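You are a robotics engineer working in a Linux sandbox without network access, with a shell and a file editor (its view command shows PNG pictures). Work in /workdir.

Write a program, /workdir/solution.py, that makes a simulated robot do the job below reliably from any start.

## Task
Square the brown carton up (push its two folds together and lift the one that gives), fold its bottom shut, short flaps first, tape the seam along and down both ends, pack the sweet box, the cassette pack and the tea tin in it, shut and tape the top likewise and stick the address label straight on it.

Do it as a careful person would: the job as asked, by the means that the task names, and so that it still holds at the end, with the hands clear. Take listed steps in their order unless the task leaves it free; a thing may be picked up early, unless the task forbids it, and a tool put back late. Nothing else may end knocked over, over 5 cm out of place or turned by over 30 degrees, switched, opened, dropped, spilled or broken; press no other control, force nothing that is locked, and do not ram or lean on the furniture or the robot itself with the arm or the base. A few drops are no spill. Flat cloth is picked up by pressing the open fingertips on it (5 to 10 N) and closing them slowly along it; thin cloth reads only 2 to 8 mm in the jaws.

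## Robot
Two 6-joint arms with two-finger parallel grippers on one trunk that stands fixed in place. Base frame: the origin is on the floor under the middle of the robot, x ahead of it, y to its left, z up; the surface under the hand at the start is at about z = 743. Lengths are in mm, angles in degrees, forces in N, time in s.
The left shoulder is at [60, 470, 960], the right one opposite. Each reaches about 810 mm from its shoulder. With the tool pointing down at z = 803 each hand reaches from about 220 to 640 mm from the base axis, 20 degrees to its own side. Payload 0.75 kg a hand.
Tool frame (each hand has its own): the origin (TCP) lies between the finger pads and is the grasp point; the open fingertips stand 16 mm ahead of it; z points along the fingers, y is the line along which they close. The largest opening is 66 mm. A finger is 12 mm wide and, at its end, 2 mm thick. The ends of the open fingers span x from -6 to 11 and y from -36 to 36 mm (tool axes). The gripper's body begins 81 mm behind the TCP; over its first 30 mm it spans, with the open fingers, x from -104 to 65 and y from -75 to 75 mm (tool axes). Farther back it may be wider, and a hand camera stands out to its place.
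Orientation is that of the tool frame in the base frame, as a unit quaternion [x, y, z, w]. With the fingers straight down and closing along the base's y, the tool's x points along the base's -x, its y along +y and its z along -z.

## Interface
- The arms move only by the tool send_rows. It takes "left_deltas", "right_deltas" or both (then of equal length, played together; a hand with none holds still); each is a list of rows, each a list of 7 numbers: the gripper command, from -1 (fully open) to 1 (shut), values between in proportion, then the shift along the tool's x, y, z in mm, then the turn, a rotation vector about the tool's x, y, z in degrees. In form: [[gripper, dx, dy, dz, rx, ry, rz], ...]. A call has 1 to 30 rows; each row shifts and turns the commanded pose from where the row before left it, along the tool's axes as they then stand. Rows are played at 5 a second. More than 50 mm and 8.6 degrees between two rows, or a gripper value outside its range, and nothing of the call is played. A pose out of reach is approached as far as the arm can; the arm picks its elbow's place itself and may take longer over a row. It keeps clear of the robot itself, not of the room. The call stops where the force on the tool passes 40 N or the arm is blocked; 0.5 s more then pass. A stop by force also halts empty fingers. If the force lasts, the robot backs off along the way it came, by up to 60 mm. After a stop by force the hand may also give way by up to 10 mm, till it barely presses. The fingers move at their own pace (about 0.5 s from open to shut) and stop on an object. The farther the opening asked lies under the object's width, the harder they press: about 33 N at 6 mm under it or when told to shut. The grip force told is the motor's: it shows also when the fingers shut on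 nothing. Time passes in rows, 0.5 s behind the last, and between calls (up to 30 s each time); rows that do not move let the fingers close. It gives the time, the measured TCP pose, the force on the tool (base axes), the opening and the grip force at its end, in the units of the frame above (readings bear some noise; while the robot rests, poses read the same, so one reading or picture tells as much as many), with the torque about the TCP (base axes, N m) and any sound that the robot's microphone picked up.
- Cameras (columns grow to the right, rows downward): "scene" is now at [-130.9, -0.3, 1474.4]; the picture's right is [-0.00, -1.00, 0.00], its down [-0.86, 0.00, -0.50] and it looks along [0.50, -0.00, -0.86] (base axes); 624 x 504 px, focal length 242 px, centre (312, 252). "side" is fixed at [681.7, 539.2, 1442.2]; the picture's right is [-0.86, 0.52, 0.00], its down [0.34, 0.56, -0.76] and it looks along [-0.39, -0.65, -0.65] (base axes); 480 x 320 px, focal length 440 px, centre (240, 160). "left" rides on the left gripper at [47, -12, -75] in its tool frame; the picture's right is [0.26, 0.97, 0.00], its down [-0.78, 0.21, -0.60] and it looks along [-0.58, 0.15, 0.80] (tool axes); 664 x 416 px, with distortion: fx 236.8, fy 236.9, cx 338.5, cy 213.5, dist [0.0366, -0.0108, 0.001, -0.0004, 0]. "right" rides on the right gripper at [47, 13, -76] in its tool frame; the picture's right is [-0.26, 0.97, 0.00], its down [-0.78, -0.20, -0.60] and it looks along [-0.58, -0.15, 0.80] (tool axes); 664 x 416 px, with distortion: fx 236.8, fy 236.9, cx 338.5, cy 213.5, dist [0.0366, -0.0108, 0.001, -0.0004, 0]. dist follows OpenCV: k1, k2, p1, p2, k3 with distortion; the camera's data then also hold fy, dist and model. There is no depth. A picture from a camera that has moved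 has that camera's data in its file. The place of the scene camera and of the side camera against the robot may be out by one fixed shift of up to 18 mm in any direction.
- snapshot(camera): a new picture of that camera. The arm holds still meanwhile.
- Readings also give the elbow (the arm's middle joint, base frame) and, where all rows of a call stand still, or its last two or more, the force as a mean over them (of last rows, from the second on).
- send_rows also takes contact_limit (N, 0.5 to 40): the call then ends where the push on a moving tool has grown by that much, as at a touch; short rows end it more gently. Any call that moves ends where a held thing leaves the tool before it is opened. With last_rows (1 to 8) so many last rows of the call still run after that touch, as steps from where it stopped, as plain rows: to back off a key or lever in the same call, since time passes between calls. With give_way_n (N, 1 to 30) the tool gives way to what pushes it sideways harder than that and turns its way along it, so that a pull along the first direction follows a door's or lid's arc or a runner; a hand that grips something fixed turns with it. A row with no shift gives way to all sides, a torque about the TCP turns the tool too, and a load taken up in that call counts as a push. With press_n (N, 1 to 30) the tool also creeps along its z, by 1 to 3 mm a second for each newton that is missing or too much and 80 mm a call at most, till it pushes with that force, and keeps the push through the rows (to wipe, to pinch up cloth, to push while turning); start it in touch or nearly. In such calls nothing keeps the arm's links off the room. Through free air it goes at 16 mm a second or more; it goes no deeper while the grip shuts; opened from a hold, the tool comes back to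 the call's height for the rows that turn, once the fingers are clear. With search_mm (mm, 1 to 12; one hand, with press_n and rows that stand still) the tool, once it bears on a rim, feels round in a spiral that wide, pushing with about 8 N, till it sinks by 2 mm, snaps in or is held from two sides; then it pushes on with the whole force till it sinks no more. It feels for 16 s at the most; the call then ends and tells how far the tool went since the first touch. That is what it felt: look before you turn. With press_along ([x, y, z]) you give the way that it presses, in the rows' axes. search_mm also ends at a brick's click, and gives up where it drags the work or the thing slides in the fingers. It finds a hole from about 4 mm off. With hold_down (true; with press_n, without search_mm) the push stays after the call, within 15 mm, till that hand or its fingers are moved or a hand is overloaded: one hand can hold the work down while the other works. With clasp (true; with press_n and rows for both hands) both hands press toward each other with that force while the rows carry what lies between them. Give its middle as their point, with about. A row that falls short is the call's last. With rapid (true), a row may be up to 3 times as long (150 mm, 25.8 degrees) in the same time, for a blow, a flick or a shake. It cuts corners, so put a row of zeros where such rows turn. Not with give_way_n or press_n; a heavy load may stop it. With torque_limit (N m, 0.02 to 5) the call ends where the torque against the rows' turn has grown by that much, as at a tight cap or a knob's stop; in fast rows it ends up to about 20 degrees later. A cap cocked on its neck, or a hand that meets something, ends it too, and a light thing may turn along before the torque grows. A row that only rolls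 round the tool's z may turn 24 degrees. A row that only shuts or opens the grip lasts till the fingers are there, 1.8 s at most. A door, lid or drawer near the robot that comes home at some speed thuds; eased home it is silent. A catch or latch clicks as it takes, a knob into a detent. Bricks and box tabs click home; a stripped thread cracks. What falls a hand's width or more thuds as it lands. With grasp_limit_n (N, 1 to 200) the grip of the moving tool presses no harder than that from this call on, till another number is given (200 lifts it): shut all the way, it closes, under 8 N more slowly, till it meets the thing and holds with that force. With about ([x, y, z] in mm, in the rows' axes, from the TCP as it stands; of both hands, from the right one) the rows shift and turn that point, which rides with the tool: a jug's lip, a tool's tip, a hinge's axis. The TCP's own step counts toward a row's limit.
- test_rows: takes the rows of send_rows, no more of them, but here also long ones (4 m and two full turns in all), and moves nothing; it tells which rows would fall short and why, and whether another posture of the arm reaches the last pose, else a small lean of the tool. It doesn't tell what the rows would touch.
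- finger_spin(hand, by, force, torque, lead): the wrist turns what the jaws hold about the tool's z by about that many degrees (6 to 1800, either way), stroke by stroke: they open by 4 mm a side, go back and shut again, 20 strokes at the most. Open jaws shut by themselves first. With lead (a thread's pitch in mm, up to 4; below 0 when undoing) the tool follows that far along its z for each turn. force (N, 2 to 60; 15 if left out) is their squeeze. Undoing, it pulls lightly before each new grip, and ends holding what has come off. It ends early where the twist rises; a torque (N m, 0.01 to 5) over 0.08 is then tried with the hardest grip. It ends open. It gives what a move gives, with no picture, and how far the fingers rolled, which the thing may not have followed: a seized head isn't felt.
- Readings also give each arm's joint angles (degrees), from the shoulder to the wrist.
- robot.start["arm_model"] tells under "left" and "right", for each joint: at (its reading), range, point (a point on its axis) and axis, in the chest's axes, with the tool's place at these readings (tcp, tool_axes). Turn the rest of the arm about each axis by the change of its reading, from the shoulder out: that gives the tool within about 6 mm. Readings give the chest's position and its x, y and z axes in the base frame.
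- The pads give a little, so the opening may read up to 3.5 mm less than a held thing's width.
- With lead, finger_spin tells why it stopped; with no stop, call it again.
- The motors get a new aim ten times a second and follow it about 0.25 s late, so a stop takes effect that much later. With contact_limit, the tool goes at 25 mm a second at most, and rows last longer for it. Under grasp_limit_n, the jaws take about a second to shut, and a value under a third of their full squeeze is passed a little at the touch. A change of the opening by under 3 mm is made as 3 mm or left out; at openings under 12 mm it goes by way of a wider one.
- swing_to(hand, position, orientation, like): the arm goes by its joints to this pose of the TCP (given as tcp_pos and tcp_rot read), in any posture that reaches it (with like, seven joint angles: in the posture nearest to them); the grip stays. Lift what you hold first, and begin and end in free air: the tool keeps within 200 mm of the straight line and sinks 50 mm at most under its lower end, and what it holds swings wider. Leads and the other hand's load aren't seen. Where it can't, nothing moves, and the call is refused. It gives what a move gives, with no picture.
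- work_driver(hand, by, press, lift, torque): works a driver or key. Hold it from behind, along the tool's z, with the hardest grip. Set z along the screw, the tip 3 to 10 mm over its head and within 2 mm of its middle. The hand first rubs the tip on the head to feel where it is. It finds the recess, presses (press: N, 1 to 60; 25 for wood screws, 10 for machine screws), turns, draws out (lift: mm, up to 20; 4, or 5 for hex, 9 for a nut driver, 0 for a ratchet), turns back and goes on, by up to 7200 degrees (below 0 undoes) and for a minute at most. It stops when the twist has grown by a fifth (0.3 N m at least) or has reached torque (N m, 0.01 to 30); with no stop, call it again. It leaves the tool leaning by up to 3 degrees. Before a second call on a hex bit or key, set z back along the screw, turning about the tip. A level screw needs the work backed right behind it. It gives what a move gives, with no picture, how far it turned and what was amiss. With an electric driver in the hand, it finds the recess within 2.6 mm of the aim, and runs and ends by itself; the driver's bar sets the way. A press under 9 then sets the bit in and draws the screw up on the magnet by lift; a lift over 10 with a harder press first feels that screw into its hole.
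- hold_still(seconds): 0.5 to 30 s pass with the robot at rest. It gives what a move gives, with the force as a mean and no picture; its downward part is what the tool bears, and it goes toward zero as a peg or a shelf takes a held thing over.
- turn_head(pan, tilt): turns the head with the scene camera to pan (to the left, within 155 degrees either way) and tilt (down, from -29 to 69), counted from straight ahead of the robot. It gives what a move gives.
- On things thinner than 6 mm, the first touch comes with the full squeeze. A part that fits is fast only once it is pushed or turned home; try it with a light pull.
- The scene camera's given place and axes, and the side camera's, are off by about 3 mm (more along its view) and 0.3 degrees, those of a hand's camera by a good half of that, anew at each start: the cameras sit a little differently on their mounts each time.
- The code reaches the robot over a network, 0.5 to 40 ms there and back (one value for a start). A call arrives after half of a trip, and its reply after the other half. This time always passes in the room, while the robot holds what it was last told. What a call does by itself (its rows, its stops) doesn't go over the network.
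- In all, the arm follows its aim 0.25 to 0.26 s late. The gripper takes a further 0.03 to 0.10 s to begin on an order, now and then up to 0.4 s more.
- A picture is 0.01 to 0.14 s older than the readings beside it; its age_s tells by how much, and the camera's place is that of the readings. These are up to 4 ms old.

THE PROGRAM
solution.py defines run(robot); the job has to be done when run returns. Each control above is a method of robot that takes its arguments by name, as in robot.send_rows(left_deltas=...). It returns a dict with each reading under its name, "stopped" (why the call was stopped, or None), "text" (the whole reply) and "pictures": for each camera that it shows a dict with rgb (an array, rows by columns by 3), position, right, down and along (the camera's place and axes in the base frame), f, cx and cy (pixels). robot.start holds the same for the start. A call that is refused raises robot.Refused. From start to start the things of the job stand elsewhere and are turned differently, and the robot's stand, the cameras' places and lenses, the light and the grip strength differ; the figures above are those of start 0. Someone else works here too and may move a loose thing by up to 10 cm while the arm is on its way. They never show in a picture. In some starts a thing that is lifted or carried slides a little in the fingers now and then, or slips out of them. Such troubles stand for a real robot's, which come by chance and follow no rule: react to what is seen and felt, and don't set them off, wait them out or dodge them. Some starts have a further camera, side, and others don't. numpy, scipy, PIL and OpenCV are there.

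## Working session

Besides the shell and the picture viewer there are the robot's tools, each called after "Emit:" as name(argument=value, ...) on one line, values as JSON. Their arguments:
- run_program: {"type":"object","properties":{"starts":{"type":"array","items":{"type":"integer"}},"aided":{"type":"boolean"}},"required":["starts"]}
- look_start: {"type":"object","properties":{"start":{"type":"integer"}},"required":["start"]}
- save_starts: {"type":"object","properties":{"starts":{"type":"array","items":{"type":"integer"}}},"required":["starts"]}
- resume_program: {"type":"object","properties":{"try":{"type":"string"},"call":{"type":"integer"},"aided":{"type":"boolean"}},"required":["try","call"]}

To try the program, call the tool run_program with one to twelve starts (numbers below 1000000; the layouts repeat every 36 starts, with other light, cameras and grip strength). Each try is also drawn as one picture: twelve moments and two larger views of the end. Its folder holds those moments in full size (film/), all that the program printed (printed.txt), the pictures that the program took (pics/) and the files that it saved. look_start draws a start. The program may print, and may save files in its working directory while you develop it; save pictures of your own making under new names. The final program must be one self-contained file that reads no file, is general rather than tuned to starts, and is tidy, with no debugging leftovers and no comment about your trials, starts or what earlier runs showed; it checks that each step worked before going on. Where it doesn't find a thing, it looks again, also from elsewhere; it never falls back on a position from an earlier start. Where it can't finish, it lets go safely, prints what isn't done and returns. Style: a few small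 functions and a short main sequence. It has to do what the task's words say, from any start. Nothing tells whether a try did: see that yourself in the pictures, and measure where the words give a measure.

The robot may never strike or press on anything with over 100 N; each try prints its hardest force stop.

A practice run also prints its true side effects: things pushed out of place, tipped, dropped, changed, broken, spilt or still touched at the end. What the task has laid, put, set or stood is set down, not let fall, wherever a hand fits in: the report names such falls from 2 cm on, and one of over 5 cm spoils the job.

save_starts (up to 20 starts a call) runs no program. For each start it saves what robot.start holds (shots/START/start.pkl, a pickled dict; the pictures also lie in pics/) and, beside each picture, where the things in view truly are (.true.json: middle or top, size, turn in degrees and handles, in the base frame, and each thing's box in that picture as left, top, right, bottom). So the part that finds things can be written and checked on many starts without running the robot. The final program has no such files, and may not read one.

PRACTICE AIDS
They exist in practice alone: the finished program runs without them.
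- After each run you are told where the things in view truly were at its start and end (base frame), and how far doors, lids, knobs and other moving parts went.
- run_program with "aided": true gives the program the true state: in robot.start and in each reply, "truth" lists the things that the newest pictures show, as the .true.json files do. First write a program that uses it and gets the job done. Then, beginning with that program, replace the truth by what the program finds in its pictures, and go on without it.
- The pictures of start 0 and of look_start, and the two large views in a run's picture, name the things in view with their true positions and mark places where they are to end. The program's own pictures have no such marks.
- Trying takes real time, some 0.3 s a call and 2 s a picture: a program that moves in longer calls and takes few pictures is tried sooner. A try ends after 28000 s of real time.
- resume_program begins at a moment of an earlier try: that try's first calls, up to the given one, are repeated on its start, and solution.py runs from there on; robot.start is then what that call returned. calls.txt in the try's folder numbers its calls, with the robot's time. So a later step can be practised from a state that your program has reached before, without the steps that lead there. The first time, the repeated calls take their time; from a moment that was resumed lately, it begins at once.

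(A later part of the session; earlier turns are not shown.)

```bash
cd /workdir && cat src/p3_vision.py
```

```text
# ---------------------------------------------------------------- matching shapes to pictures


class View:
    """A picture, with the arms' readings at that moment."""

    def __init__(self, camera, picture, joints, widths):
        self.camera, self.picture, self.joints, self.widths = camera, picture, joints, widths
        self.rgb = np.ascontiguousarray(picture["rgb"], np.uint8)
        self.told = pose(picture["position"], axes(picture["along"], picture["right"]))
        self.mask = None

    def place(self, state):
        """Where the camera truly is."""
        error = state[self.camera + " camera"]
        if self.camera == "scene":
            return pose(self.told[:3, 3] + error[:3], rot(error[3:]) @ self.told[:3, :3])
        hand, q = self.camera, self.joints[self.camera]
        return forward(hand, q + state[hand]) @ inv(forward(hand, q)) @ self.told @ pose(error[:3], rot(error[3:]))

    def pixels(self, points):
        """The pixels of points given in the camera's axes."""
        c, z = self.picture, np.maximum(points[..., 2], 1.0)
        x, y = points[..., 0] / z, points[..., 1] / z
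        if c.get("dist") is not None:
            r = np.minimum(x * x + y * y, 3.0)
            bulge = 1 + c["dist"][0] * r + c["dist"][1] * r * r
            x, y = x * bulge + c["dist"][3] * r, y * bulge + c["dist"][2] * r
        return np.clip(np.stack([c["cx"] + c["f"] * x, c["cy"] + c.get("fy", c["f"]) * y], -1) - 0.5, -9000, 9000)

    def project(self, state, points):
        return self.pixels(apply(inv(self.place(state)), points))

    @functools.lru_cache(36)
    def blurred(self, sigma):
        return cv2.GaussianBlur(np.sqrt(self.rgb.astype(np.float32) + 10) / 6, (0, 0), sigma)

    def clear(self, state):
        """The mask of the pixels that no arm hides."""
        if self.mask is not None:
            return self.mask
        mask = np.zeros(self.rgb.shape[:2], np.uint8)
        mask[2:-2, 2:-2] = 1
        for hand in SIDE:
            q = self.joints[hand] + state[hand]
            hulls = [apply(forward(hand, q), finger_points(self.widths[hand], side)) for side in (1, -1)]
            if hand != self.camera:
                hulls += [apply(part.T, CORNERS * part.half) for part in arm_parts(hand, q)]
            for hull in hulls:
                hull = apply(inv(self.place(state)), hull)
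                if hull[:, 2].min() > 5:
                    cv2.fillConvexPoly(mask, cv2.convexHull(self.pixels(hull).astype(np.int32)), 0)
        self.mask = cv2.erode(mask, np.ones((3, 3) if self.camera == "scene" else (15, 15), np.uint8))
        return self.mask


def sample(image, uv):
    flat = uv.reshape(-1, 2).astype(np.float32)
    grid = np.resize(flat, (len(flat) // 1000 + 1, 1000, 2))
    values = cv2.remap(image, grid, None, cv2.INTER_LINEAR, borderMode=cv2.BORDER_REPLICATE)
    return values.reshape(-1, *image.shape[2:])[:len(flat)].reshape(uv.shape[:-1] + image.shape[2:])


def hidden(eye, points, parts):
    """Which of the points lie behind one of the parts."""
    rays = np.ascontiguousarray((points.reshape(-1, 3) - eye).T, np.float32)
    result, lengths = np.zeros(rays.shape[1], bool), norm(rays.T)
    for part in (part for part in parts if part.half.min() > 0.3):
        way, R, half = (np.float32(v) for v in (part.T[:3, 3] - eye, part.T[:3, :3].T, part.half - 0.3))
        near = np.flatnonzero(way @ rays > lengths * np.sqrt(way @ way - half @ half)) if norm(way) > norm(half) + 1 else slice(None)
        slope = 1 / (R @ rays[:, near] + 1e-9)
        middle, reach = (R @ way)[:, None] * slope, half[:, None] * np.abs(slope)
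        enter, leave = (middle - reach).max(0), (middle + reach).min(0)
        result[near] |= (enter < leave) & (enter > 0) & (enter < 1)
    return result.reshape(points.shape[:-1])


def seen_strokes(view, state, parts, others=(), pixels=10, masked=True):
    """Short pieces of the parts' edges that are in sight: the part of each, and its ends on that part."""
    eye, edges = view.place(state)[:3, 3], np.concatenate([part.edges / part.half for part in parts])
    owners = np.repeat(range(len(parts)), [len(part.edges) for part in parts])
    world = stroke_ends(parts, owners, edges)
    away, length = norm(world.mean(1) - eye), norm(world[:, 1] - world[:, 0])
    size = np.maximum(np.minimum(12, away / 15), pixels * away / view.picture["f"])
    counts = np.maximum(np.round(length / size), 1).astype(int) * (length > 6)
    edge = np.repeat(range(len(edges)), counts)
    cuts = np.add.outer(np.arange(len(edge)) - (np.cumsum(counts) - counts)[edge], (0, 1)) / counts[edge, None]
    owners, ends = owners[edge], edges[edge, :1] + cuts[..., None] * np.diff(edges, axis=1)[edge]
    world = stroke_ends(parts, owners, ends)
    local = apply(inv(view.place(state)), world)
    uv = view.pixels(local)
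    keep = (local[..., 2].min(1) > 15) & (norm(uv[:, 1] - uv[:, 0]) > 2) & ~hidden(eye, world.mean(1), [*parts, *others])
    if masked:
        keep &= sample(view.clear(state), uv).all(1)
    return owners[keep], ends[keep]


def stroke_ends(parts, owners, ends):
    T = np.array([part.T * (*part.half, 1) for part in parts])[owners]
    return np.einsum("nij,nkj->nki", T[:, :3, :3], ends) + T[:, None, :3, 3]


def across(uv, count=5):
    """Points along strokes given by their ends, and the strokes' normals."""
    way = uv[..., 1, :] - uv[..., 0, :]
    points = uv[..., 0, :] + np.multiply.outer(np.linspace(0.1, 0.9, count), way)
    return points, way[..., ::-1] * (1, -1) / (norm(way)[..., None] + 1e-6)


def edge_score(view, uv, sigma):
    """For each stroke, how clearly (0 to 1) the picture has an edge along it."""
    points, normal = across(uv, 3)
    reach, image = normal * (0.5 + sigma), view.blurred(sigma)
    steps = sample(image, points + reach) - sample(image, points - reach)
    mean = steps.mean(0)
    strength = np.maximum(norm(mean) - 0.8 * norm(steps - mean).mean(0), 0)
    return strength / (strength + 0.08)


def likeness(view, uv, colour):
    """How like the colour (0 to 1) these pixels are, in any light."""
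    ratio = 2 * np.log(sample(view.blurred(0.7), uv) * 6 / np.sqrt(np.add(colour, 10)))
    light = ratio.mean(-1, keepdims=True)
    return np.exp(-((ratio - light) ** 2).sum(-1) / 0.09 - light[..., 0] ** 2 / 0.6)


def find_edges(view, uv, reach):
    """For each stroke the nearest clear edge: a point on it, its normal and a weight."""
    points, normal = across(uv, 7)
    offsets = np.arange(-reach - 1.5, reach + 1.6, 0.5)
    profile = sample(view.blurred(0.7), points[:, :, None] + offsets[:, None] * normal[:, None]).mean(0)
    slope, offsets = norm(profile[:, 2:] ** 2 - profile[:, :-2] ** 2), offsets[2:-2]
    slope /= 2 * profile.mean((1, 2))[:, None]
    before, peak, after = slope[:, :-2], slope[:, 1:-1], slope[:, 2:]
    merit = ((peak >= before) & (peak > after)) * peak / (peak + 0.06) * np.exp(-0.7 * (offsets / reach) ** 2)
    pick = np.arange(len(uv)), merit.argmax(1)
    fine = 0.25 * (after[pick] - before[pick]) / (np.abs(2 * peak[pick] - before[pick] - after[pick]) + 1e-6)
    weight = np.clip((peak[pick] - 0.015) / 0.04, 0, 1) * (merit[pick] > 0)
    return uv.mean(1) + normal * (offsets[pick[1]] + np.clip(fine, -1, 1))[:, None], normal, weight


def fit_edges(views, state, shape, priors, others=(), reaches=(4, 3, 2, 1.5)):
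    """Adjust the entries of state named in priors (mean, spread) till shape() lies on the pictures' edges.

    Gives, for each view, the share of the strokes that met an edge."""
    slots = [(name, i) for name, (_, spread) in priors.items() for i in np.flatnonzero(spread)]
    mean, spread = (np.array([priors[name][k][i] for name, i in slots], float) for k in (0, 1))
    for reach in reaches:
        parts = shape()
        strokes = [seen_strokes(view, state, parts, others) for view in views]
        found = [find_edges(view, view.project(state, stroke_ends(parts, *s)), reach)
                 for view, s in zip(views, strokes)]

        def misses():
            now = shape()
            return np.concatenate([((view.project(state, stroke_ends(now, *s)).mean(1) - f[0]) * f[1]).sum(1)
                                   for view, s, f in zip(views, strokes, found)])

        miss, weight, columns = misses(), np.concatenate([f[2] for f in found]), []
        for name, i in slots:
            state[name][i] += 0.02
            columns.append((misses() - miss) / 0.02)
            state[name][i] -= 0.02
        J, step = np.array(columns).T, np.zeros(len(slots))
        pull = (np.array([state[name][i] for name, i in slots]) - mean) / spread**2
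        for scale in np.geomspace(reach, 0.25 * reach, 6):
            w = weight / (1 + ((miss + J @ step) / scale) ** 2) ** 2
            step = -np.linalg.solve(J.T @ (J * w[:, None]) + np.diag(spread**-2.0), J.T @ (w * miss) + pull)
        for (name, i), change in zip(slots, step):
            state[name][i] += change
    met = np.split(weight * (np.abs(miss + J @ step) < 1), np.cumsum([len(f[2]) for f in found])[:-1])
    return np.array([m.sum() / (len(m) + 3) for m in met])


def match(view, state, parts, others, shifts, blur):
    """How well (0 to 1) the parts match the picture by edges and colour when they are moved by each of the shifts."""
    def mean_in_sight(values, points):
        seen = ~hidden(view.place(state)[:3, 3], points, others) * sample(view.clear(state), view.project(state, points))
        return (values * seen).sum(1) / (seen.sum(1) + 0.1 * seen.shape[1] + 0.1)

    inside = 0.75 * CORNERS if len(parts) > 1 else np.vstack([CORNERS * (share, 0.75, 0.75) for share in (0.2, 0.5, 0.75, 0.9)])
    spots = [(apply(part.T, inside * part.half) + shifts[:, None], part.colour) for part in parts if part.colour]
    colours = mean_in_sight(np.hstack([likeness(view, view.project(state, points), colour) for points, colour in spots]),
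                            np.hstack([points for points, _ in spots]))
    likely, edges = colours >= 0.75 * colours.max(), np.zeros(len(shifts))
    ends = stroke_ends(parts, *seen_strokes(view, state, parts, (), 9 * blur, masked=False))
    if len(ends):
        ends = ends[::len(ends) // 120 + 1] + shifts[likely, None, None]
        edges[likely] = mean_in_sight(edge_score(view, view.project(state, ends), blur), ends.mean(2))
    return edges * np.sqrt(colours)


def search(score, start, spread, count=300, rounds=6):
    """The best of clouds of trial values that close in on the highest score."""
    random = np.random.default_rng(0)
    mean, cover, best = np.array(start, float), np.diag(np.square(spread, dtype=float)), np.array(start, float)
    for _ in range(rounds):
        trials = np.vstack([best, random.multivariate_normal(mean, cover, count)])
        elite = trials[np.argsort(-score(trials))[:max(8, count // 15)]]
        cover = 0.5 * (elite - mean).T @ (elite - mean) / len(elite) + 0.5 * np.atleast_2d(np.cov(elite.T))
        best, mean = elite[0], elite.mean(0)
    return best
```

```bash
cd /workdir && cat src/p4_arms.py src/p5_cell.py
```

```text
# ---------------------------------------------------------------- moving the arms

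LAG = np.array([0.15, 0.47, 0.34, 0.14, 0.22, 0.19])    # how far each joint trails its command by friction, when unloaded
GIVE = np.array([0.39, 0.36, 0.2, 0.9, 0.25, 2.5])      # how far each gives way per N m
OWN_WEIGHT = 7.6 * UP, -136 * UP                        # what the arm has to lift of itself, and where in the tool frame
MARGIN = 25                                             # kept round the arms on free ways

# A pose of the tool, the force with which one of its points is to push, and the jaws' opening.
Aim = namedtuple("Aim", "T force point width", defaults=(ZERO, ZERO, None))
# What a hand holds, the tool's pose on it, its weight and, in the tool frame, balls that fill it, its middle and its top.
Load = namedtuple("Load", "name grip weight balls middle top")
NO_LOAD = Load(None, None, 0, np.zeros((0, 4)), ZERO, ZERO)


def load_of(name, grip):
    weight, body = (5, GUN_BALLS) if name == "tape gun" else (1, balls(3, *(CORNERS + UP) * GOODS[name] / 2 + UP * 12 * (CORNERS < 0)))
    return Load(name, grip, weight, np.column_stack([apply(inv(grip), body[:, :3]), body[:, 3]]), apply(inv(grip), (20, 0, 29)), grip[2, :3])


class Arm:
    """An arm: where it is meant to be, and what its soft joints have to be told for that."""

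    def __init__(self, hand, state, reading):
        self.hand, self.state, self.bias, self.load = hand, state, np.zeros(6), NO_LOAD
        self.width, self.exact = reading[hand + "_width"], False
        self.read(reading)
        self.meant, self.sent, self.sent_pose, self.way, self.force = self.joints, self.joints, self.told, np.zeros(6), ZERO

    def read(self, reading):
        self.joints = np.delete(np.array(reading[self.hand + "_joint angles"], float), 2)
        self.opening = reading[self.hand + "_width"]
        self.told = pose(reading[self.hand + "_tcp_pos"], Rotation.from_quat(reading[self.hand + "_tcp_rot"]).as_matrix())

    @property
    def q(self):
        return self.meant + self.state[self.hand]

    @property
    def aim(self):
        return forward(self.hand, self.q)

    @property
    def tool(self):
        """Where the tool truly is."""
        return forward(self.hand, self.joints + self.state[self.hand])

    def posture(self, T):
        """The posture for a pose that is nearest to the present one."""
        options = [self.q + wrap(inverse(self.hand, T[None], bend)[0] - self.q) for bend in (1, -1)]
        return min(options, key=lambda q: norm(q - self.q) - 20 * min(leeway(q), 0))

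    def balls(self, postures, width=None):
        return arm_balls(self.hand, postures, self.opening if width is None else width, self.load.balls)

    def command(self, q, force=ZERO, point=ZERO):
        """The joint command that takes the arm on to this posture, pushing with this force."""
        self.way = np.clip(self.way + (q - self.q) * 10, -1, 1)
        self.meant, self.force = q - self.state[self.hand], force
        sag = GIVE * (joint_torques(self.hand, q, *OWN_WEIGHT) + joint_torques(self.hand, q, UP * self.load.weight, self.load.middle))
        push, lag = GIVE * joint_torques(self.hand, q, force, point), (LAG + 0.42 * np.abs(sag)) * self.way
        return np.clip(self.meant + sag + push + lag + self.bias, LOWEST - 4, HIGHEST + 4)

    def line(self, aim, count):
        """Commands and openings for a straight way in so many steps."""
        postures = inverse(self.hand, between(self.aim, aim.T, shares(count)), np.sign(self.q[4]))
        if leeway(postures) < -8 or np.abs(postures[0] - self.q).max() > 170:
            raise Failed(f"the {self.hand} arm does not reach")
        forces = self.force + np.outer(shares(count), aim.force - self.force)
        widths = np.linspace(self.width, self.width if aim.width is None else aim.width, count + 1)[1:]
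        self.width = widths[-1]
        return [(self.command(q, force, aim.point), width) for q, force, width in zip(postures, forces, widths)]

    def row(self, sent, width):
        step = inv(self.sent_pose) @ forward(self.hand, sent)
        self.sent, self.sent_pose = sent, forward(self.hand, sent)
        return [float(v) for v in (np.clip(1 - width / 33, -1, 1), *step[:3, 3], *rotvec(step))]


def rows_needed(hand, a, b):
    return max(steps(forward(hand, a), forward(hand, b), 40, 6.5), int(np.abs(b - a).max() / 12) + 1)


def glide(a, b, step):
    """Postures from one to another, by about so many millimetres."""
    return a + np.outer(shares(int(np.abs((b - a) * [10, 10, 8, 4, 6, 4]).max() / step) + 1), b - a)


def leeway(postures):
    """How near the joints come to their ends. The last degrees of a stretching elbow add little reach."""
    return min(((postures - LOWEST) / (1, 1, 2, 1, 1, 1)).min(), (HIGHEST - postures).min())


def dense(poses, length, angle):
    return np.concatenate([[poses[0]], *[between(A, B, shares(steps(A, B, length, angle))) for A, B in zip(poses, poses[1:])]])


class Arms:
    """Both arms, with straight moves and free ways round what obstacles() lists."""

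    def __init__(self, robot, state, obstacles):
        self.robot, self.state, self.obstacles = robot, state, obstacles
        self.arm = {hand: Arm(hand, state, robot.start) for hand in SIDE}

    def __getitem__(self, hand):
        return self.arm[hand]

    def call(self, control, **arguments):
        """Gives why the call was stopped, where that does no harm."""
        try:
            reading = getattr(self.robot, control)(**arguments)
        except self.robot.Refused as refusal:
            raise Refused(str(refusal)) from None
        trouble = reading["stopped"] or next((key for key in reading if "out of reach" in key), None)
        for arm in self.arm.values():
            arm.read(reading)
            if reading["stopped"] or trouble and arm.hand + "_deltas" in arguments:
                arm.sent, arm.sent_pose, arm.exact = arm.joints, arm.told, False
        emptied = [hand for hand in SIDE if trouble and "the held thing left" in trouble and (f"({hand} hand)" in trouble or hand == arguments.get("hand"))]
        if trouble and not emptied:
            raise Failed(trouble)
        for hand, arm in self.arm.items():
            if arm.load.name and (hand in emptied or arm.opening < arm.width + 2):
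                name, arm.load = arm.load.name, NO_LOAD
                raise Lost(name)
        return trouble

    def play(self, commands, **options):
        """Send the hands' lists of joint commands and openings as rows."""
        moments, last = [], {hand: self[hand].sent for hand in commands}
        for moment in zip(*commands.values()):
            moment = dict(zip(commands, moment))
            count = max(rows_needed(hand, last[hand], sent) for hand, (sent, _) in moment.items())
            moments += [{hand: (last[hand] + share * (sent - last[hand]), width) for hand, (sent, width) in moment.items()}
                        for share in shares(count)]
            last = {hand: sent for hand, (sent, _) in moment.items()}
        for i in range(0, len(moments), 30):
            rows = {hand + "_deltas": [self[hand].row(*m[hand]) for m in moments[i:i + 30]] for hand in commands}
            stop = self.call("send_rows", **rows, **options)
            if stop:
                done = i + int(re.search(r"\d+", stop)[0])
                return self.play({hand: [m[hand] for m in moments[max(done - 1, 1):]] for hand in commands})

    def move(self, step=30, **paths):
        """Move one hand or both in straight lines, by so many millimetres a row."""
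        commands = {hand: [] for hand in paths}
        for moment in zip(*paths.values()):
            count = max(steps(self[hand].aim, aim.T, step, 2 + step / 6) for hand, aim in zip(paths, moment))
            for hand, aim in zip(paths, moment):
                commands[hand] += self[hand].line(aim, count)
        self.play(commands)

    def follow(self, paths, **legs):
        """Run these legs of the hands' paths, each by so many millimetres a row. The leg "near" ends in free air."""
        for leg, step in legs.items():
            moves = {hand: path[leg] for hand, path in paths.items() if leg in path}
            self.move(step, **moves)
            if leg == "near":
                self.learn(*moves)

    def grip(self, hand, width, force=200):
        self[hand].width = width
        self.play({hand: [(self[hand].sent, width)] * 2}, grasp_limit_n=force)
        return self[hand].opening

    def ease(self, hand):
        """Stop pushing, and let go of what is pinched."""
        arm = self[hand]
        if not arm.load.name and arm.width > 10:
            arm.width = max(arm.width, 50)
        self.play({hand: [(arm.command(arm.joints + self.state[hand]), arm.width)]})

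    def wait(self, seconds):
        self.call("hold_still", seconds=seconds)

    def learn(self, *hands):
        """In free air: make up from now on for what the joints fall short by."""
        for hand in hands:
            self[hand].bias += 0.2 * np.clip(self[hand].meant - self[hand].joints, -1.5, 1.5)

    def room(self, hand, postures, parts):
        """For each posture and ball of an arm, the distance to the parts and to the other arm."""
        other = self[OTHER[hand]]
        (middles, radii), (places, sizes) = self[hand].balls(postures), other.balls([other.q])
        room = np.minimum(distance(middles, parts), (norm(middles[:, :, None] - places[0]) - sizes).min(2))
        return room - radii, middles

    def rate(self, hand, path, parts, load=NO_LOAD):
        """How well an arm can follow a path (below 0: not at all), and its postures on the way."""
        aims = [aim for leg in path.values() for aim in leg]
        ratings, poses = [], dense([aim.T for aim in aims], 40, 15)
        for bend in (1, -1):
            postures = inverse(hand, poses, bend)
            rating = min(leeway(postures), 12)
            if rating > -6:
                swing = np.abs(np.diff(postures[:, 3], prepend=postures[0, 3])).max()
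                middles, radii = arm_balls(hand, postures, max(aim.width or 0 for aim in aims), load.balls)
                height = (middles[..., 2] - radii)[:, :BODY_BALLS].min() - self.state["table"][3]
                rating = min(rating, (distance(middles, parts) - radii - 5).min() / 2, height, (90 - swing) / 5, np.abs(postures[:, 4]).min() - 5)
            ratings.append((rating - np.abs(postures[:, 3]).max() / 100, postures))
        return max(ratings, key=first)

    def choose(self, hand, paths, parts, load=NO_LOAD):
        """The best of some paths, earlier ones being liked better: its rating, the postures on it and the path."""
        return best_of((*self.rate(hand, path, parts, load), path) for path in paths)

    def route(self, hand, goal, but):
        """Postures through which an arm gets to the goal without touching anything."""
        arm, parts, random = self[hand], self.obstacles(*but), np.random.default_rng(0)
        end_room, end_places = self.room(hand, np.array([arm.q, goal]), parts)

        def clear(a, b, margin):
            postures = glide(a, b, 25)
            room, places = self.room(hand, postures, parts)
            needed = np.where(norm(places[:, None] - end_places) < 130, end_room - 4, margin).min(1)
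            tops = forward(hand, postures)[:, 2, :3] @ arm.load.top
            return (room >= np.minimum(needed, margin)).all() and tops.min() > -0.25

        if clear(arm.q, goal, MARGIN):
            return [goal]
        for margin in (MARGIN, MARGIN / 3):
            shifts = [UP * 70, UP * 150, UP * 250, *random.normal((-40, 0, 130), 90, (8, 3))]
            outs, ins = ([end, *[q for q in (shifted(hand, end, s) for s in shifts) if clear(end, q, margin)]]
                         for end in (arm.q, goal))
            ways = [[a, b] for a in outs for b in ins]
            for _ in range(150):
                a, b = random.choice(outs), random.choice(ins)
                ways.append([a, np.clip(random.normal((a + b) / 2 - [0, 20, 0, 0, 0, 0], 25), LOWEST, HIGHEST), b])
            for way in sorted(ways, key=lambda way: norm(np.diff([arm.q, *way, goal], axis=0)).sum()):
                if all(clear(a, b, margin) for a, b in zip(way, way[1:])):
                    return [*way, goal]
        raise Failed(f"the {hand} arm finds no free way")

    def jump(self, hand, sent):
        """Go to a nearby command by the joints. Unlike rows this gets through a straight wrist, and leaves no doubt where the command is."""
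        arm, T = self[hand], forward(hand, sent)
        try:
            self.call("swing_to", hand=hand, position=T[:3, 3].tolist(), like=np.insert(sent, 2, 0).tolist(),
                      orientation=Rotation.from_matrix(T[:3, :3]).as_quat().tolist())
            arm.sent, arm.sent_pose, arm.exact = sent, T, True
        except Refused:
            self.play({hand: [(sent, arm.width)]})

    def swing(self, hand, goals, step=40):
        """Move an arm through some postures."""
        arm, rows = self[hand], []
        for a, b in zip([arm.q, *goals], goals):
            commands = [(arm.command(q), arm.width) for q in glide(a, b, step)]
            for straight, group in itertools.groupby(commands, lambda command: abs(command[0][4]) < 10):
                if straight:
                    self.play({hand: rows})
                    rows = []
                    for sent, _ in list(group)[::-8][::-1]:
                        self.jump(hand, sent)
                else:
                    rows += group
        self.play({hand: rows})

    def travel(self, hand, goal, width=None, but=()):
        """Take an arm to a posture by a free way."""
        arm = self[hand]
        if width is not None and width < arm.width:
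            self.grip(hand, width)
        self.swing(hand, self.route(hand, goal, but), 25 if arm.load.weight else 40)
        if not arm.exact:
            self.jump(hand, arm.sent)
        self.learn(hand)
        if width is not None and width > arm.width:
            self.grip(hand, width)


# ---------------------------------------------------------------- what is known of the work

PARK = np.array([-10, -35, 125, 0, 70, 0.0])
SURVEY = np.array([[0, -5, 105, 0, 80, 0], [0, -15, 115, 40, 80, -60], [5, 0, 135, 75, 65, 40], [25, 15, 90, 45, 70, 90],
                   [50, 30, 70, 0, 65, -100], [70, 0, 110, -20, 40, -10], [75, -10, 138, -70, 45, 60],
                   [10, -15, 140, -100, -45, -90.0]])
# Where the things are looked for: the middle of a region, its half sizes, and their turns.
ANYWHERE = (480, -200), (300, 660)
REGIONS = {"sweet box": (*ANYWHERE, range(0, 180, 10)), "cassette pack": (*ANYWHERE, range(0, 180, 10)), "tea tin": (*ANYWHERE, [0]),
           "tape gun": (*ANYWHERE, range(-180, 180, 8)), "feeder": (*ANYWHERE, range(-180, 1, 12)),
           "carton": ((450, -130), (220, 320), range(-135, -40, 3)), "leaflet": ((740, -250), (170, 350), range(-125, -55, 3)),
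           "table": ((580, -230), (140, 330), range(-116, -64, 2))}
< truncated lines 283-293 >
..., turn and height; that of the arms and cameras is their error."""

    def __init__(self, robot):
        self.robot = robot
        self.errors = {name: np.zeros(6) for name in ("left", "right", "left camera", "right camera", "scene camera")}
        self.state = {name: np.zeros(6) for name in self.errors}
        self.state.update(table=np.array([550, -200, -90, 741.0]), square=np.array([2.0]), flaps=np.zeros(4), slip=np.zeros(6))
        self.lying, self.flipped, self.taped, self.toppled, self.wood, self.views = True, False, False, {}, None, []
        self.arms = Arms(robot, self.state, self.obstacles)

    def spot(self, place):
        x, y, turned, height = (*place, 0)[:4]
        return pose((x, y, height + self.state["table"][3]), rot(UP * turned))

    def place(self, T):
        return np.array([*T[:2, 3], heading(T[:3, 0]), T[2, 3] - self.state["table"][3]])

    def frame(self, name):
        for arm in self.arms.arm.values():
            if arm.load.name == name:
                return arm.tool @ pose(self.state["slip"][:3], rot(self.state["slip"][3:])) @ inv(arm.load.grip)
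        T, square = self.spot(self.state[name]), self.state["square"][0]
        if name != "carton":
            return T @ TOPPLED[name][self.toppled[name]] if self.toppled.get(name) else T
        if self.lying:
            return T @ pose((WIDTH / 2 * cos(square), 0, WIDTH / 2 * sin(square) + CARD), rot(X * 90))
        return T @ pose(UP * (LID if self.flipped else STAND))

    def parts(self, name):
        if name == "plate":
            return [PLATE]
        if name == "table":
            return [block(self.spot(self.state[name][:3]), (-584, -346, -25), (584, 346, 0), self.wood)]
        if name == "carton":
            return carton_parts(self.frame(name), self.state["square"][0], None if self.taped else self.state["flaps"],
                                None if self.flipped else np.zeros(4))
        return SHAPES[name](self.frame(name))

    def obstacles(self, *but):
        if self.wood is None:
            return TRUNK + UNSEEN
        table, but = self.spot(self.state["table"][:3]), [*but, *[self.arms[hand].load.name for hand in SIDE]]
        walls = [block(table, (-900, 360, 0), (900, 900, 900)), block(table, (610, -346, 0), (900, 900, 900))]
        return TRUNK + walls + [part for name in REGIONS if name in self.state and name not in but for part in self.parts(name)]

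    def snap(self, camera):
        picture = self.robot.snapshot(camera=camera)["pictures"][camera]
        return View(camera, picture, *({hand: getattr(self.arms[hand], key) for hand in SIDE} for key in ("joints", "opening")))

    def fit(self, views, names, spreads, reaches=(4, 3, 2, 1.5)):
        priors = {name: (self.errors.get(name, self.state[name]), spread) for name, spread in spreads.items()}
        return fit_edges(views, self.state, lambda: [part for name in names for part in self.parts(name)],
                         priors, self.obstacles("table", *names), reaches)

    def score(self, views, name, shifts=ZERO[None], coarse=1):
        """How well a thing matches the pictures when it is moved by each of the shifts."""
        parts, others = self.parts(name), self.obstacles("table", name) if name in THINGS else [PLATE]
        blurs = [0.7 * coarse ** (1 if view.camera == "scene" else 3) for view in views]
        return norm(np.column_stack([match(view, self.state, parts, others, shifts, blur) for view, blur in zip(views, blurs)]))

    def scan(self, views, name, middle, size, turns, ground=()):
        """The places in a region where a thing matches the pictures best. Of many pictures, the first one makes the short list."""
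        state, found, region = self.state, [], grid(*size, 12)
        taken = np.array([ZERO, *[apply(self.frame(other), UP * 5) for other in THINGS if other in state and other != name]])
        height = state[name][3] if name in state else 0
        if ground:
            region = region[distance(apply(self.spot((*middle, 0, height)), region), ground) < 8]
        for turned in turns:
            state[name] = np.array([*middle, turned, height], float)
            shifts = region[distance(taken - region[:, None], self.parts(name)).min(1) > 4]
            rough = self.score(views if len(views) < 10 else views[:1], name, shifts, 2)
            short = np.argsort(-rough)[:40]
            shifts = (shifts[short, None] + 3 * CORNERS[::2] * (1, 1, 0)).reshape(-1, 3)
            scores = np.repeat(rough[short], 4) + self.score(views, name, shifts, 1.15)
            found.append((-scores.max(), state[name] + [*shifts[scores.argmax()], 0]))
        return [place for _, place in sorted(found, key=first)[:4]]

    def fit_best(self, views, name, guesses, spreads, reaches=(4, 3, 2, 1.5), doubt=0):
        """Fit a thing from some guesses of the first entry of spreads, and keep the best fit. One far from the first guess is doubted."""
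        before, key, fitted = {key: self.state[key] for key in spreads}, next(iter(spreads)), []
        for guess in guesses:
            self.state.update({key: np.array(value, float) for key, value in {**before, key: guess}.items()})
            self.fit(views, [name], spreads, reaches)
            trust = 1 - doubt * min(norm(self.state[key] - guesses[0]) / 60, 1)
            fitted.append((trust * self.score(views, name)[0], {key: self.state[key] for key in spreads}))
        score, best = max(fitted, key=first)
        self.state.update(best)
        return score

    def find(self, views, name, *region):
        """Search a region for a thing."""
        return self.fit_best(views, name, self.scan(views, name, *region), {name: (20, 20, 8, 0)})

    def track(self, views, name):
        """Search round the place where a thing is expected. The arms' errors may give a little, to be right just there."""
        expected, turns = self.state[name], np.array([0] if name == "tea tin" else [-14, -7, 0, 7, 14])
        spreads = {name: (12, 12, 5 * turns.any(), 0), **{view.camera: [0.15] * 6 for view in views if view.camera in SIDE}}
        if name == "carton" and self.state["square"][0] > 3 and not self.taped:
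            spreads.update(square=[0 if self.flipped else 4], flaps=[0 if self.lying else 6, 0] * 2)
        guesses = self.scan(views, name, expected[:2], (132, 132), expected[2] + turns)
        return self.fit_best(views, name, [expected, *guesses[:3]], spreads, (8, 5, 3, 2), 0.15)

    def track_opened(self, views):
        """Track the lying carton, which may have sprung back by any angle."""
        before = dict(self.state)

        def fitted(angle):
            self.state.update(before, square=np.array([angle], float))
            return self.track(views, "carton"), dict(self.state)

        score, best = best_of(map(fitted, (89, 75, 60, 47, 35, 23, 11)), 0.55, 100)
        self.state.update(best)
        return score

    def track_flaps(self, views, before):
        """Each flap is where it is expected, halfway there or where it was before."""
        for flap in np.flatnonzero(np.abs(self.state["flaps"] - before) > 25):
            flaps = self.state["flaps"]
            guesses = [flaps + share * (before - flaps) * (np.arange(4) == flap) for share in (0, 0.5, 1)]
            self.fit_best(views, "carton", guesses, {"flaps": [8] * 4}, (6, 3), 0.04)

    def find_mount(self, hand, views):
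        """Find how a hand's camera sits on it, by where it shows the open fingers."""
        view = View(hand, dict(views[0].picture, rgb=np.mean([view.rgb for view in views], 0)), views[0].joints, views[0].widths)
        view.mask, edges = np.ones(view.rgb.shape[:2], np.uint8), np.vstack([FINGER_EDGES, FINGER_EDGES * (1, -1, 1)])
        fingers = [Part(forward(hand, view.joints[hand] + self.state[hand]), np.full(3, 0.1), edges, None)]
        ends = apply(inv(view.place(self.state)), stroke_ends(fingers, *seen_strokes(view, self.state, fingers)))

        def score(shifts):
            return edge_score(view, view.pixels(ends - shifts[:, None, None]), 1).mean(1) - (norm(shifts / (1, 1, 2)) / 12) ** 2

        self.state[hand + " camera"][:3] += search(score, ZERO, (1.5, 1.5, 3))
        fit_edges([view], self.state, lambda: fingers, {hand + " camera": (ZERO, (1.2, 1.2, 2.4))}, (), (3, 2))

    def align(self, hand, views):
        """Find roughly by how much an arm's joints are misread."""
        parts = [part for name in THINGS for part in self.parts(name)]
        for blur, spread in ((5, 2.5), (2.5, 1)):
            strokes = [stroke_ends(parts, *seen_strokes(view, self.state, parts, TRUNK, 6 * blur)) for view in views]

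            def score(errors):
                total = np.zeros(len(errors))
                for view, ends in zip(views, strokes):
                    places = forward(hand, view.joints[hand] + errors) @ inv(forward(hand, view.joints[hand])) @ view.told
                    uv = view.pixels(apply(inv(places), ends[::len(ends) // 100 + 1].reshape(-1, 3)))
                    total += edge_score(view, uv.reshape(len(errors), -1, 2, 2), blur).sum(1)
                return total

            self.state[hand] = search(score, self.state[hand], spread * np.array([0.6, 0.5, 0.5, 1, 1, 1]))

    def calibrate(self, views):
        """Find the things. Then fit them, the table's height and the errors of the arms and cameras to all pictures at once."""
        self.wood = tuple(np.median(sample(views[0].rgb, views[0].project(self.state, (520, -200, 740) + grid(150, 400, 20))), 0))
        for name, region in REGIONS.items():
            self.find(views[:1], name, *region)
        places = {name: (20, 20, 5 * (name != "tea tin"), 0) for name in THINGS}
        places.update({"table": (0, 0, 0, 10), "scene camera": [9] * 3 + [0.3] * 3})
        self.fit(views[:1], [*THINGS, "plate"], places, (6, 4, 3, 2))
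        for hand in SIDE:
            own = [view for view in views if view.camera == hand]
            self.find_mount(hand, own)
            self.align(hand, own)
            places.update({hand: (1.5, 0.7, 0.7, 3, 3, 3), hand + " camera": [0] * 3 + [0.2] * 3})
        self.fit(views, [*THINGS, "plate"], places, (12, 10, 8, 5, 4))
        for name in THINGS:
            if name == "carton" or self.score(views, name)[0] < 0.6:
                self.find(views, name, *REGIONS[name])
        self.find(views[:1], "table", *REGIONS["table"])
        met = self.fit(views, [*THINGS, "plate"], places, (5, 3, 2))
        self.errors = {name: self.state[name].copy() for name in self.errors}
        return met.mean()

    def survey(self):
        """Look at the table with the head and, from many sides, with both hands."""
        self.arms.call("turn_head", pan=-10, tilt=52)
        for hand in SIDE:
            self.arms.travel(hand, PARK, 66)
        views = [self.snap("scene")]
        for hand in SIDE:
            for posture in SURVEY:
                self.arms.travel(hand, posture)
                views.append(self.snap(hand))
            self.arms.travel(hand, PARK)
        if self.calibrate(views) < 0.15:
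            raise Failed("the things on the table are not made out")

    def locate(self, name, *hands):
        """Look where a thing is now, with the head and these hands."""
        self.views, expected = [self.snap(camera) for camera in ("scene", *hands)], self.state[name]
        opened = name == "carton" and self.lying and self.state["square"][0] > 3
        if (self.track_opened(self.views) if opened else self.track(self.views, name)) < 0.25:
            self.state[name] = expected
            raise Lost(name)

    def seek(self, views, name):
        """Search the table and the robot's plate for a thing that may have fallen."""
        found, turns = [], range(0, 180, 15) if name in GOODS else self.state[name][2] + np.arange(-48, 49, 6)
        regions = {0: ANYWHERE, PLATE_TOP - self.state["table"][3]: ((30, 0), (140, 380))}
        for toppled, height in itertools.product([0, *TOPPLED.get(name, ())], regions if name in GOODS else [0]):
            self.toppled[name], self.state[name] = toppled, np.array([0, 0, 0, height])
            score = self.find(views, name, *regions[height], range(0, 360, 8) if name == "tape gun" else turns, [PLATE, *self.parts("table")])
            found.append((score * (0.93 if toppled else 1), toppled, self.state[name]))
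        score, self.toppled[name], self.state[name] = max(found, key=first)
        if name in GOODS and distance(apply(self.spot(self.state[name]), UP * 5), self.parts("carton")) < 4:
            self.state[name][3] = 9
        return score

    def rolled(self, flipped):
        """Look whether the carton has come to stand as it was rolled, or is as it was before."""
        views, before, goal = [self.snap(camera) for camera in ("scene", *SIDE)], dict(self.state), (False, flipped, False)

        def fitted(stance):
            self.lying, self.flipped, self.taped = stance
            self.state.update(before)
            return self.track(views, "carton") + 0.05 * (stance == goal), stance, dict(self.state)

        _, stance, best = max(map(fitted, (goal, (self.lying, self.flipped, self.taped))), key=first)
        self.lying, self.flipped, self.taped = stance
        self.state.update(best)
        return stance == goal

    def tape_gaps(self):
        """How far from the seam's middle, along it and on down the ends, the newest pictures show no tape. It is redder than the card."""
        B, way = self.frame("carton"), np.arange(-END - 52, END + 53, 2)
        down, seen = np.maximum(np.abs(way) - END, 0), np.abs(np.abs(way) - END) < 9
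        points = np.stack(np.broadcast_arrays(np.clip(way, -END, END), np.c_[[-12, 12, -50, -38, 38, 50]], LID - down), -1)
        for view in self.views:
            uv, eye = view.project(self.state, apply(B, points)), inv(B) @ view.place(self.state)
            red = np.log(sample(view.blurred(0.7), uv)) @ (2, 0, -2)
            in_sight = sample(view.clear(self.state), uv)[2:].any(0) & ((down == 0) | (np.sign(way) * eye[0, 3] > END))
            seen |= in_sight & (red[:2].min(0) - red[2:].max(0) > 0.2)
        return np.abs(way[~seen])

    def locate_held(self, hand):
        """Look how the load sits in a hand."""
        self.track_held([self.snap(camera) for camera in (hand, "scene")], self.arms[hand])

    def track_held(self, views, arm):
        name, slides, guesses = arm.load.name, grid(21, 21, 3)[:, [0, 2, 1]], [np.zeros(6)]
        for pitch in (-4, 0, 4):
            self.state["slip"][4] = pitch
            scores = self.score(views[:1], name, slides @ arm.tool[:3, :3].T, 1.8) * (1 - norm(slides) / 200)
            guesses.append([*slides[scores.argmax()], 0, pitch, 0])
        self.fit_best(views, name, guesses, {"slip": (3, 1, 3, 1, 1.5, 1), arm.hand: [0.15] * 6}, (12, 8, 5, 3), 0.3)
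        arm.load = load_of(name, inv(self.frame(name)) @ arm.tool)
        self.state["slip"] = np.zeros(6)
```

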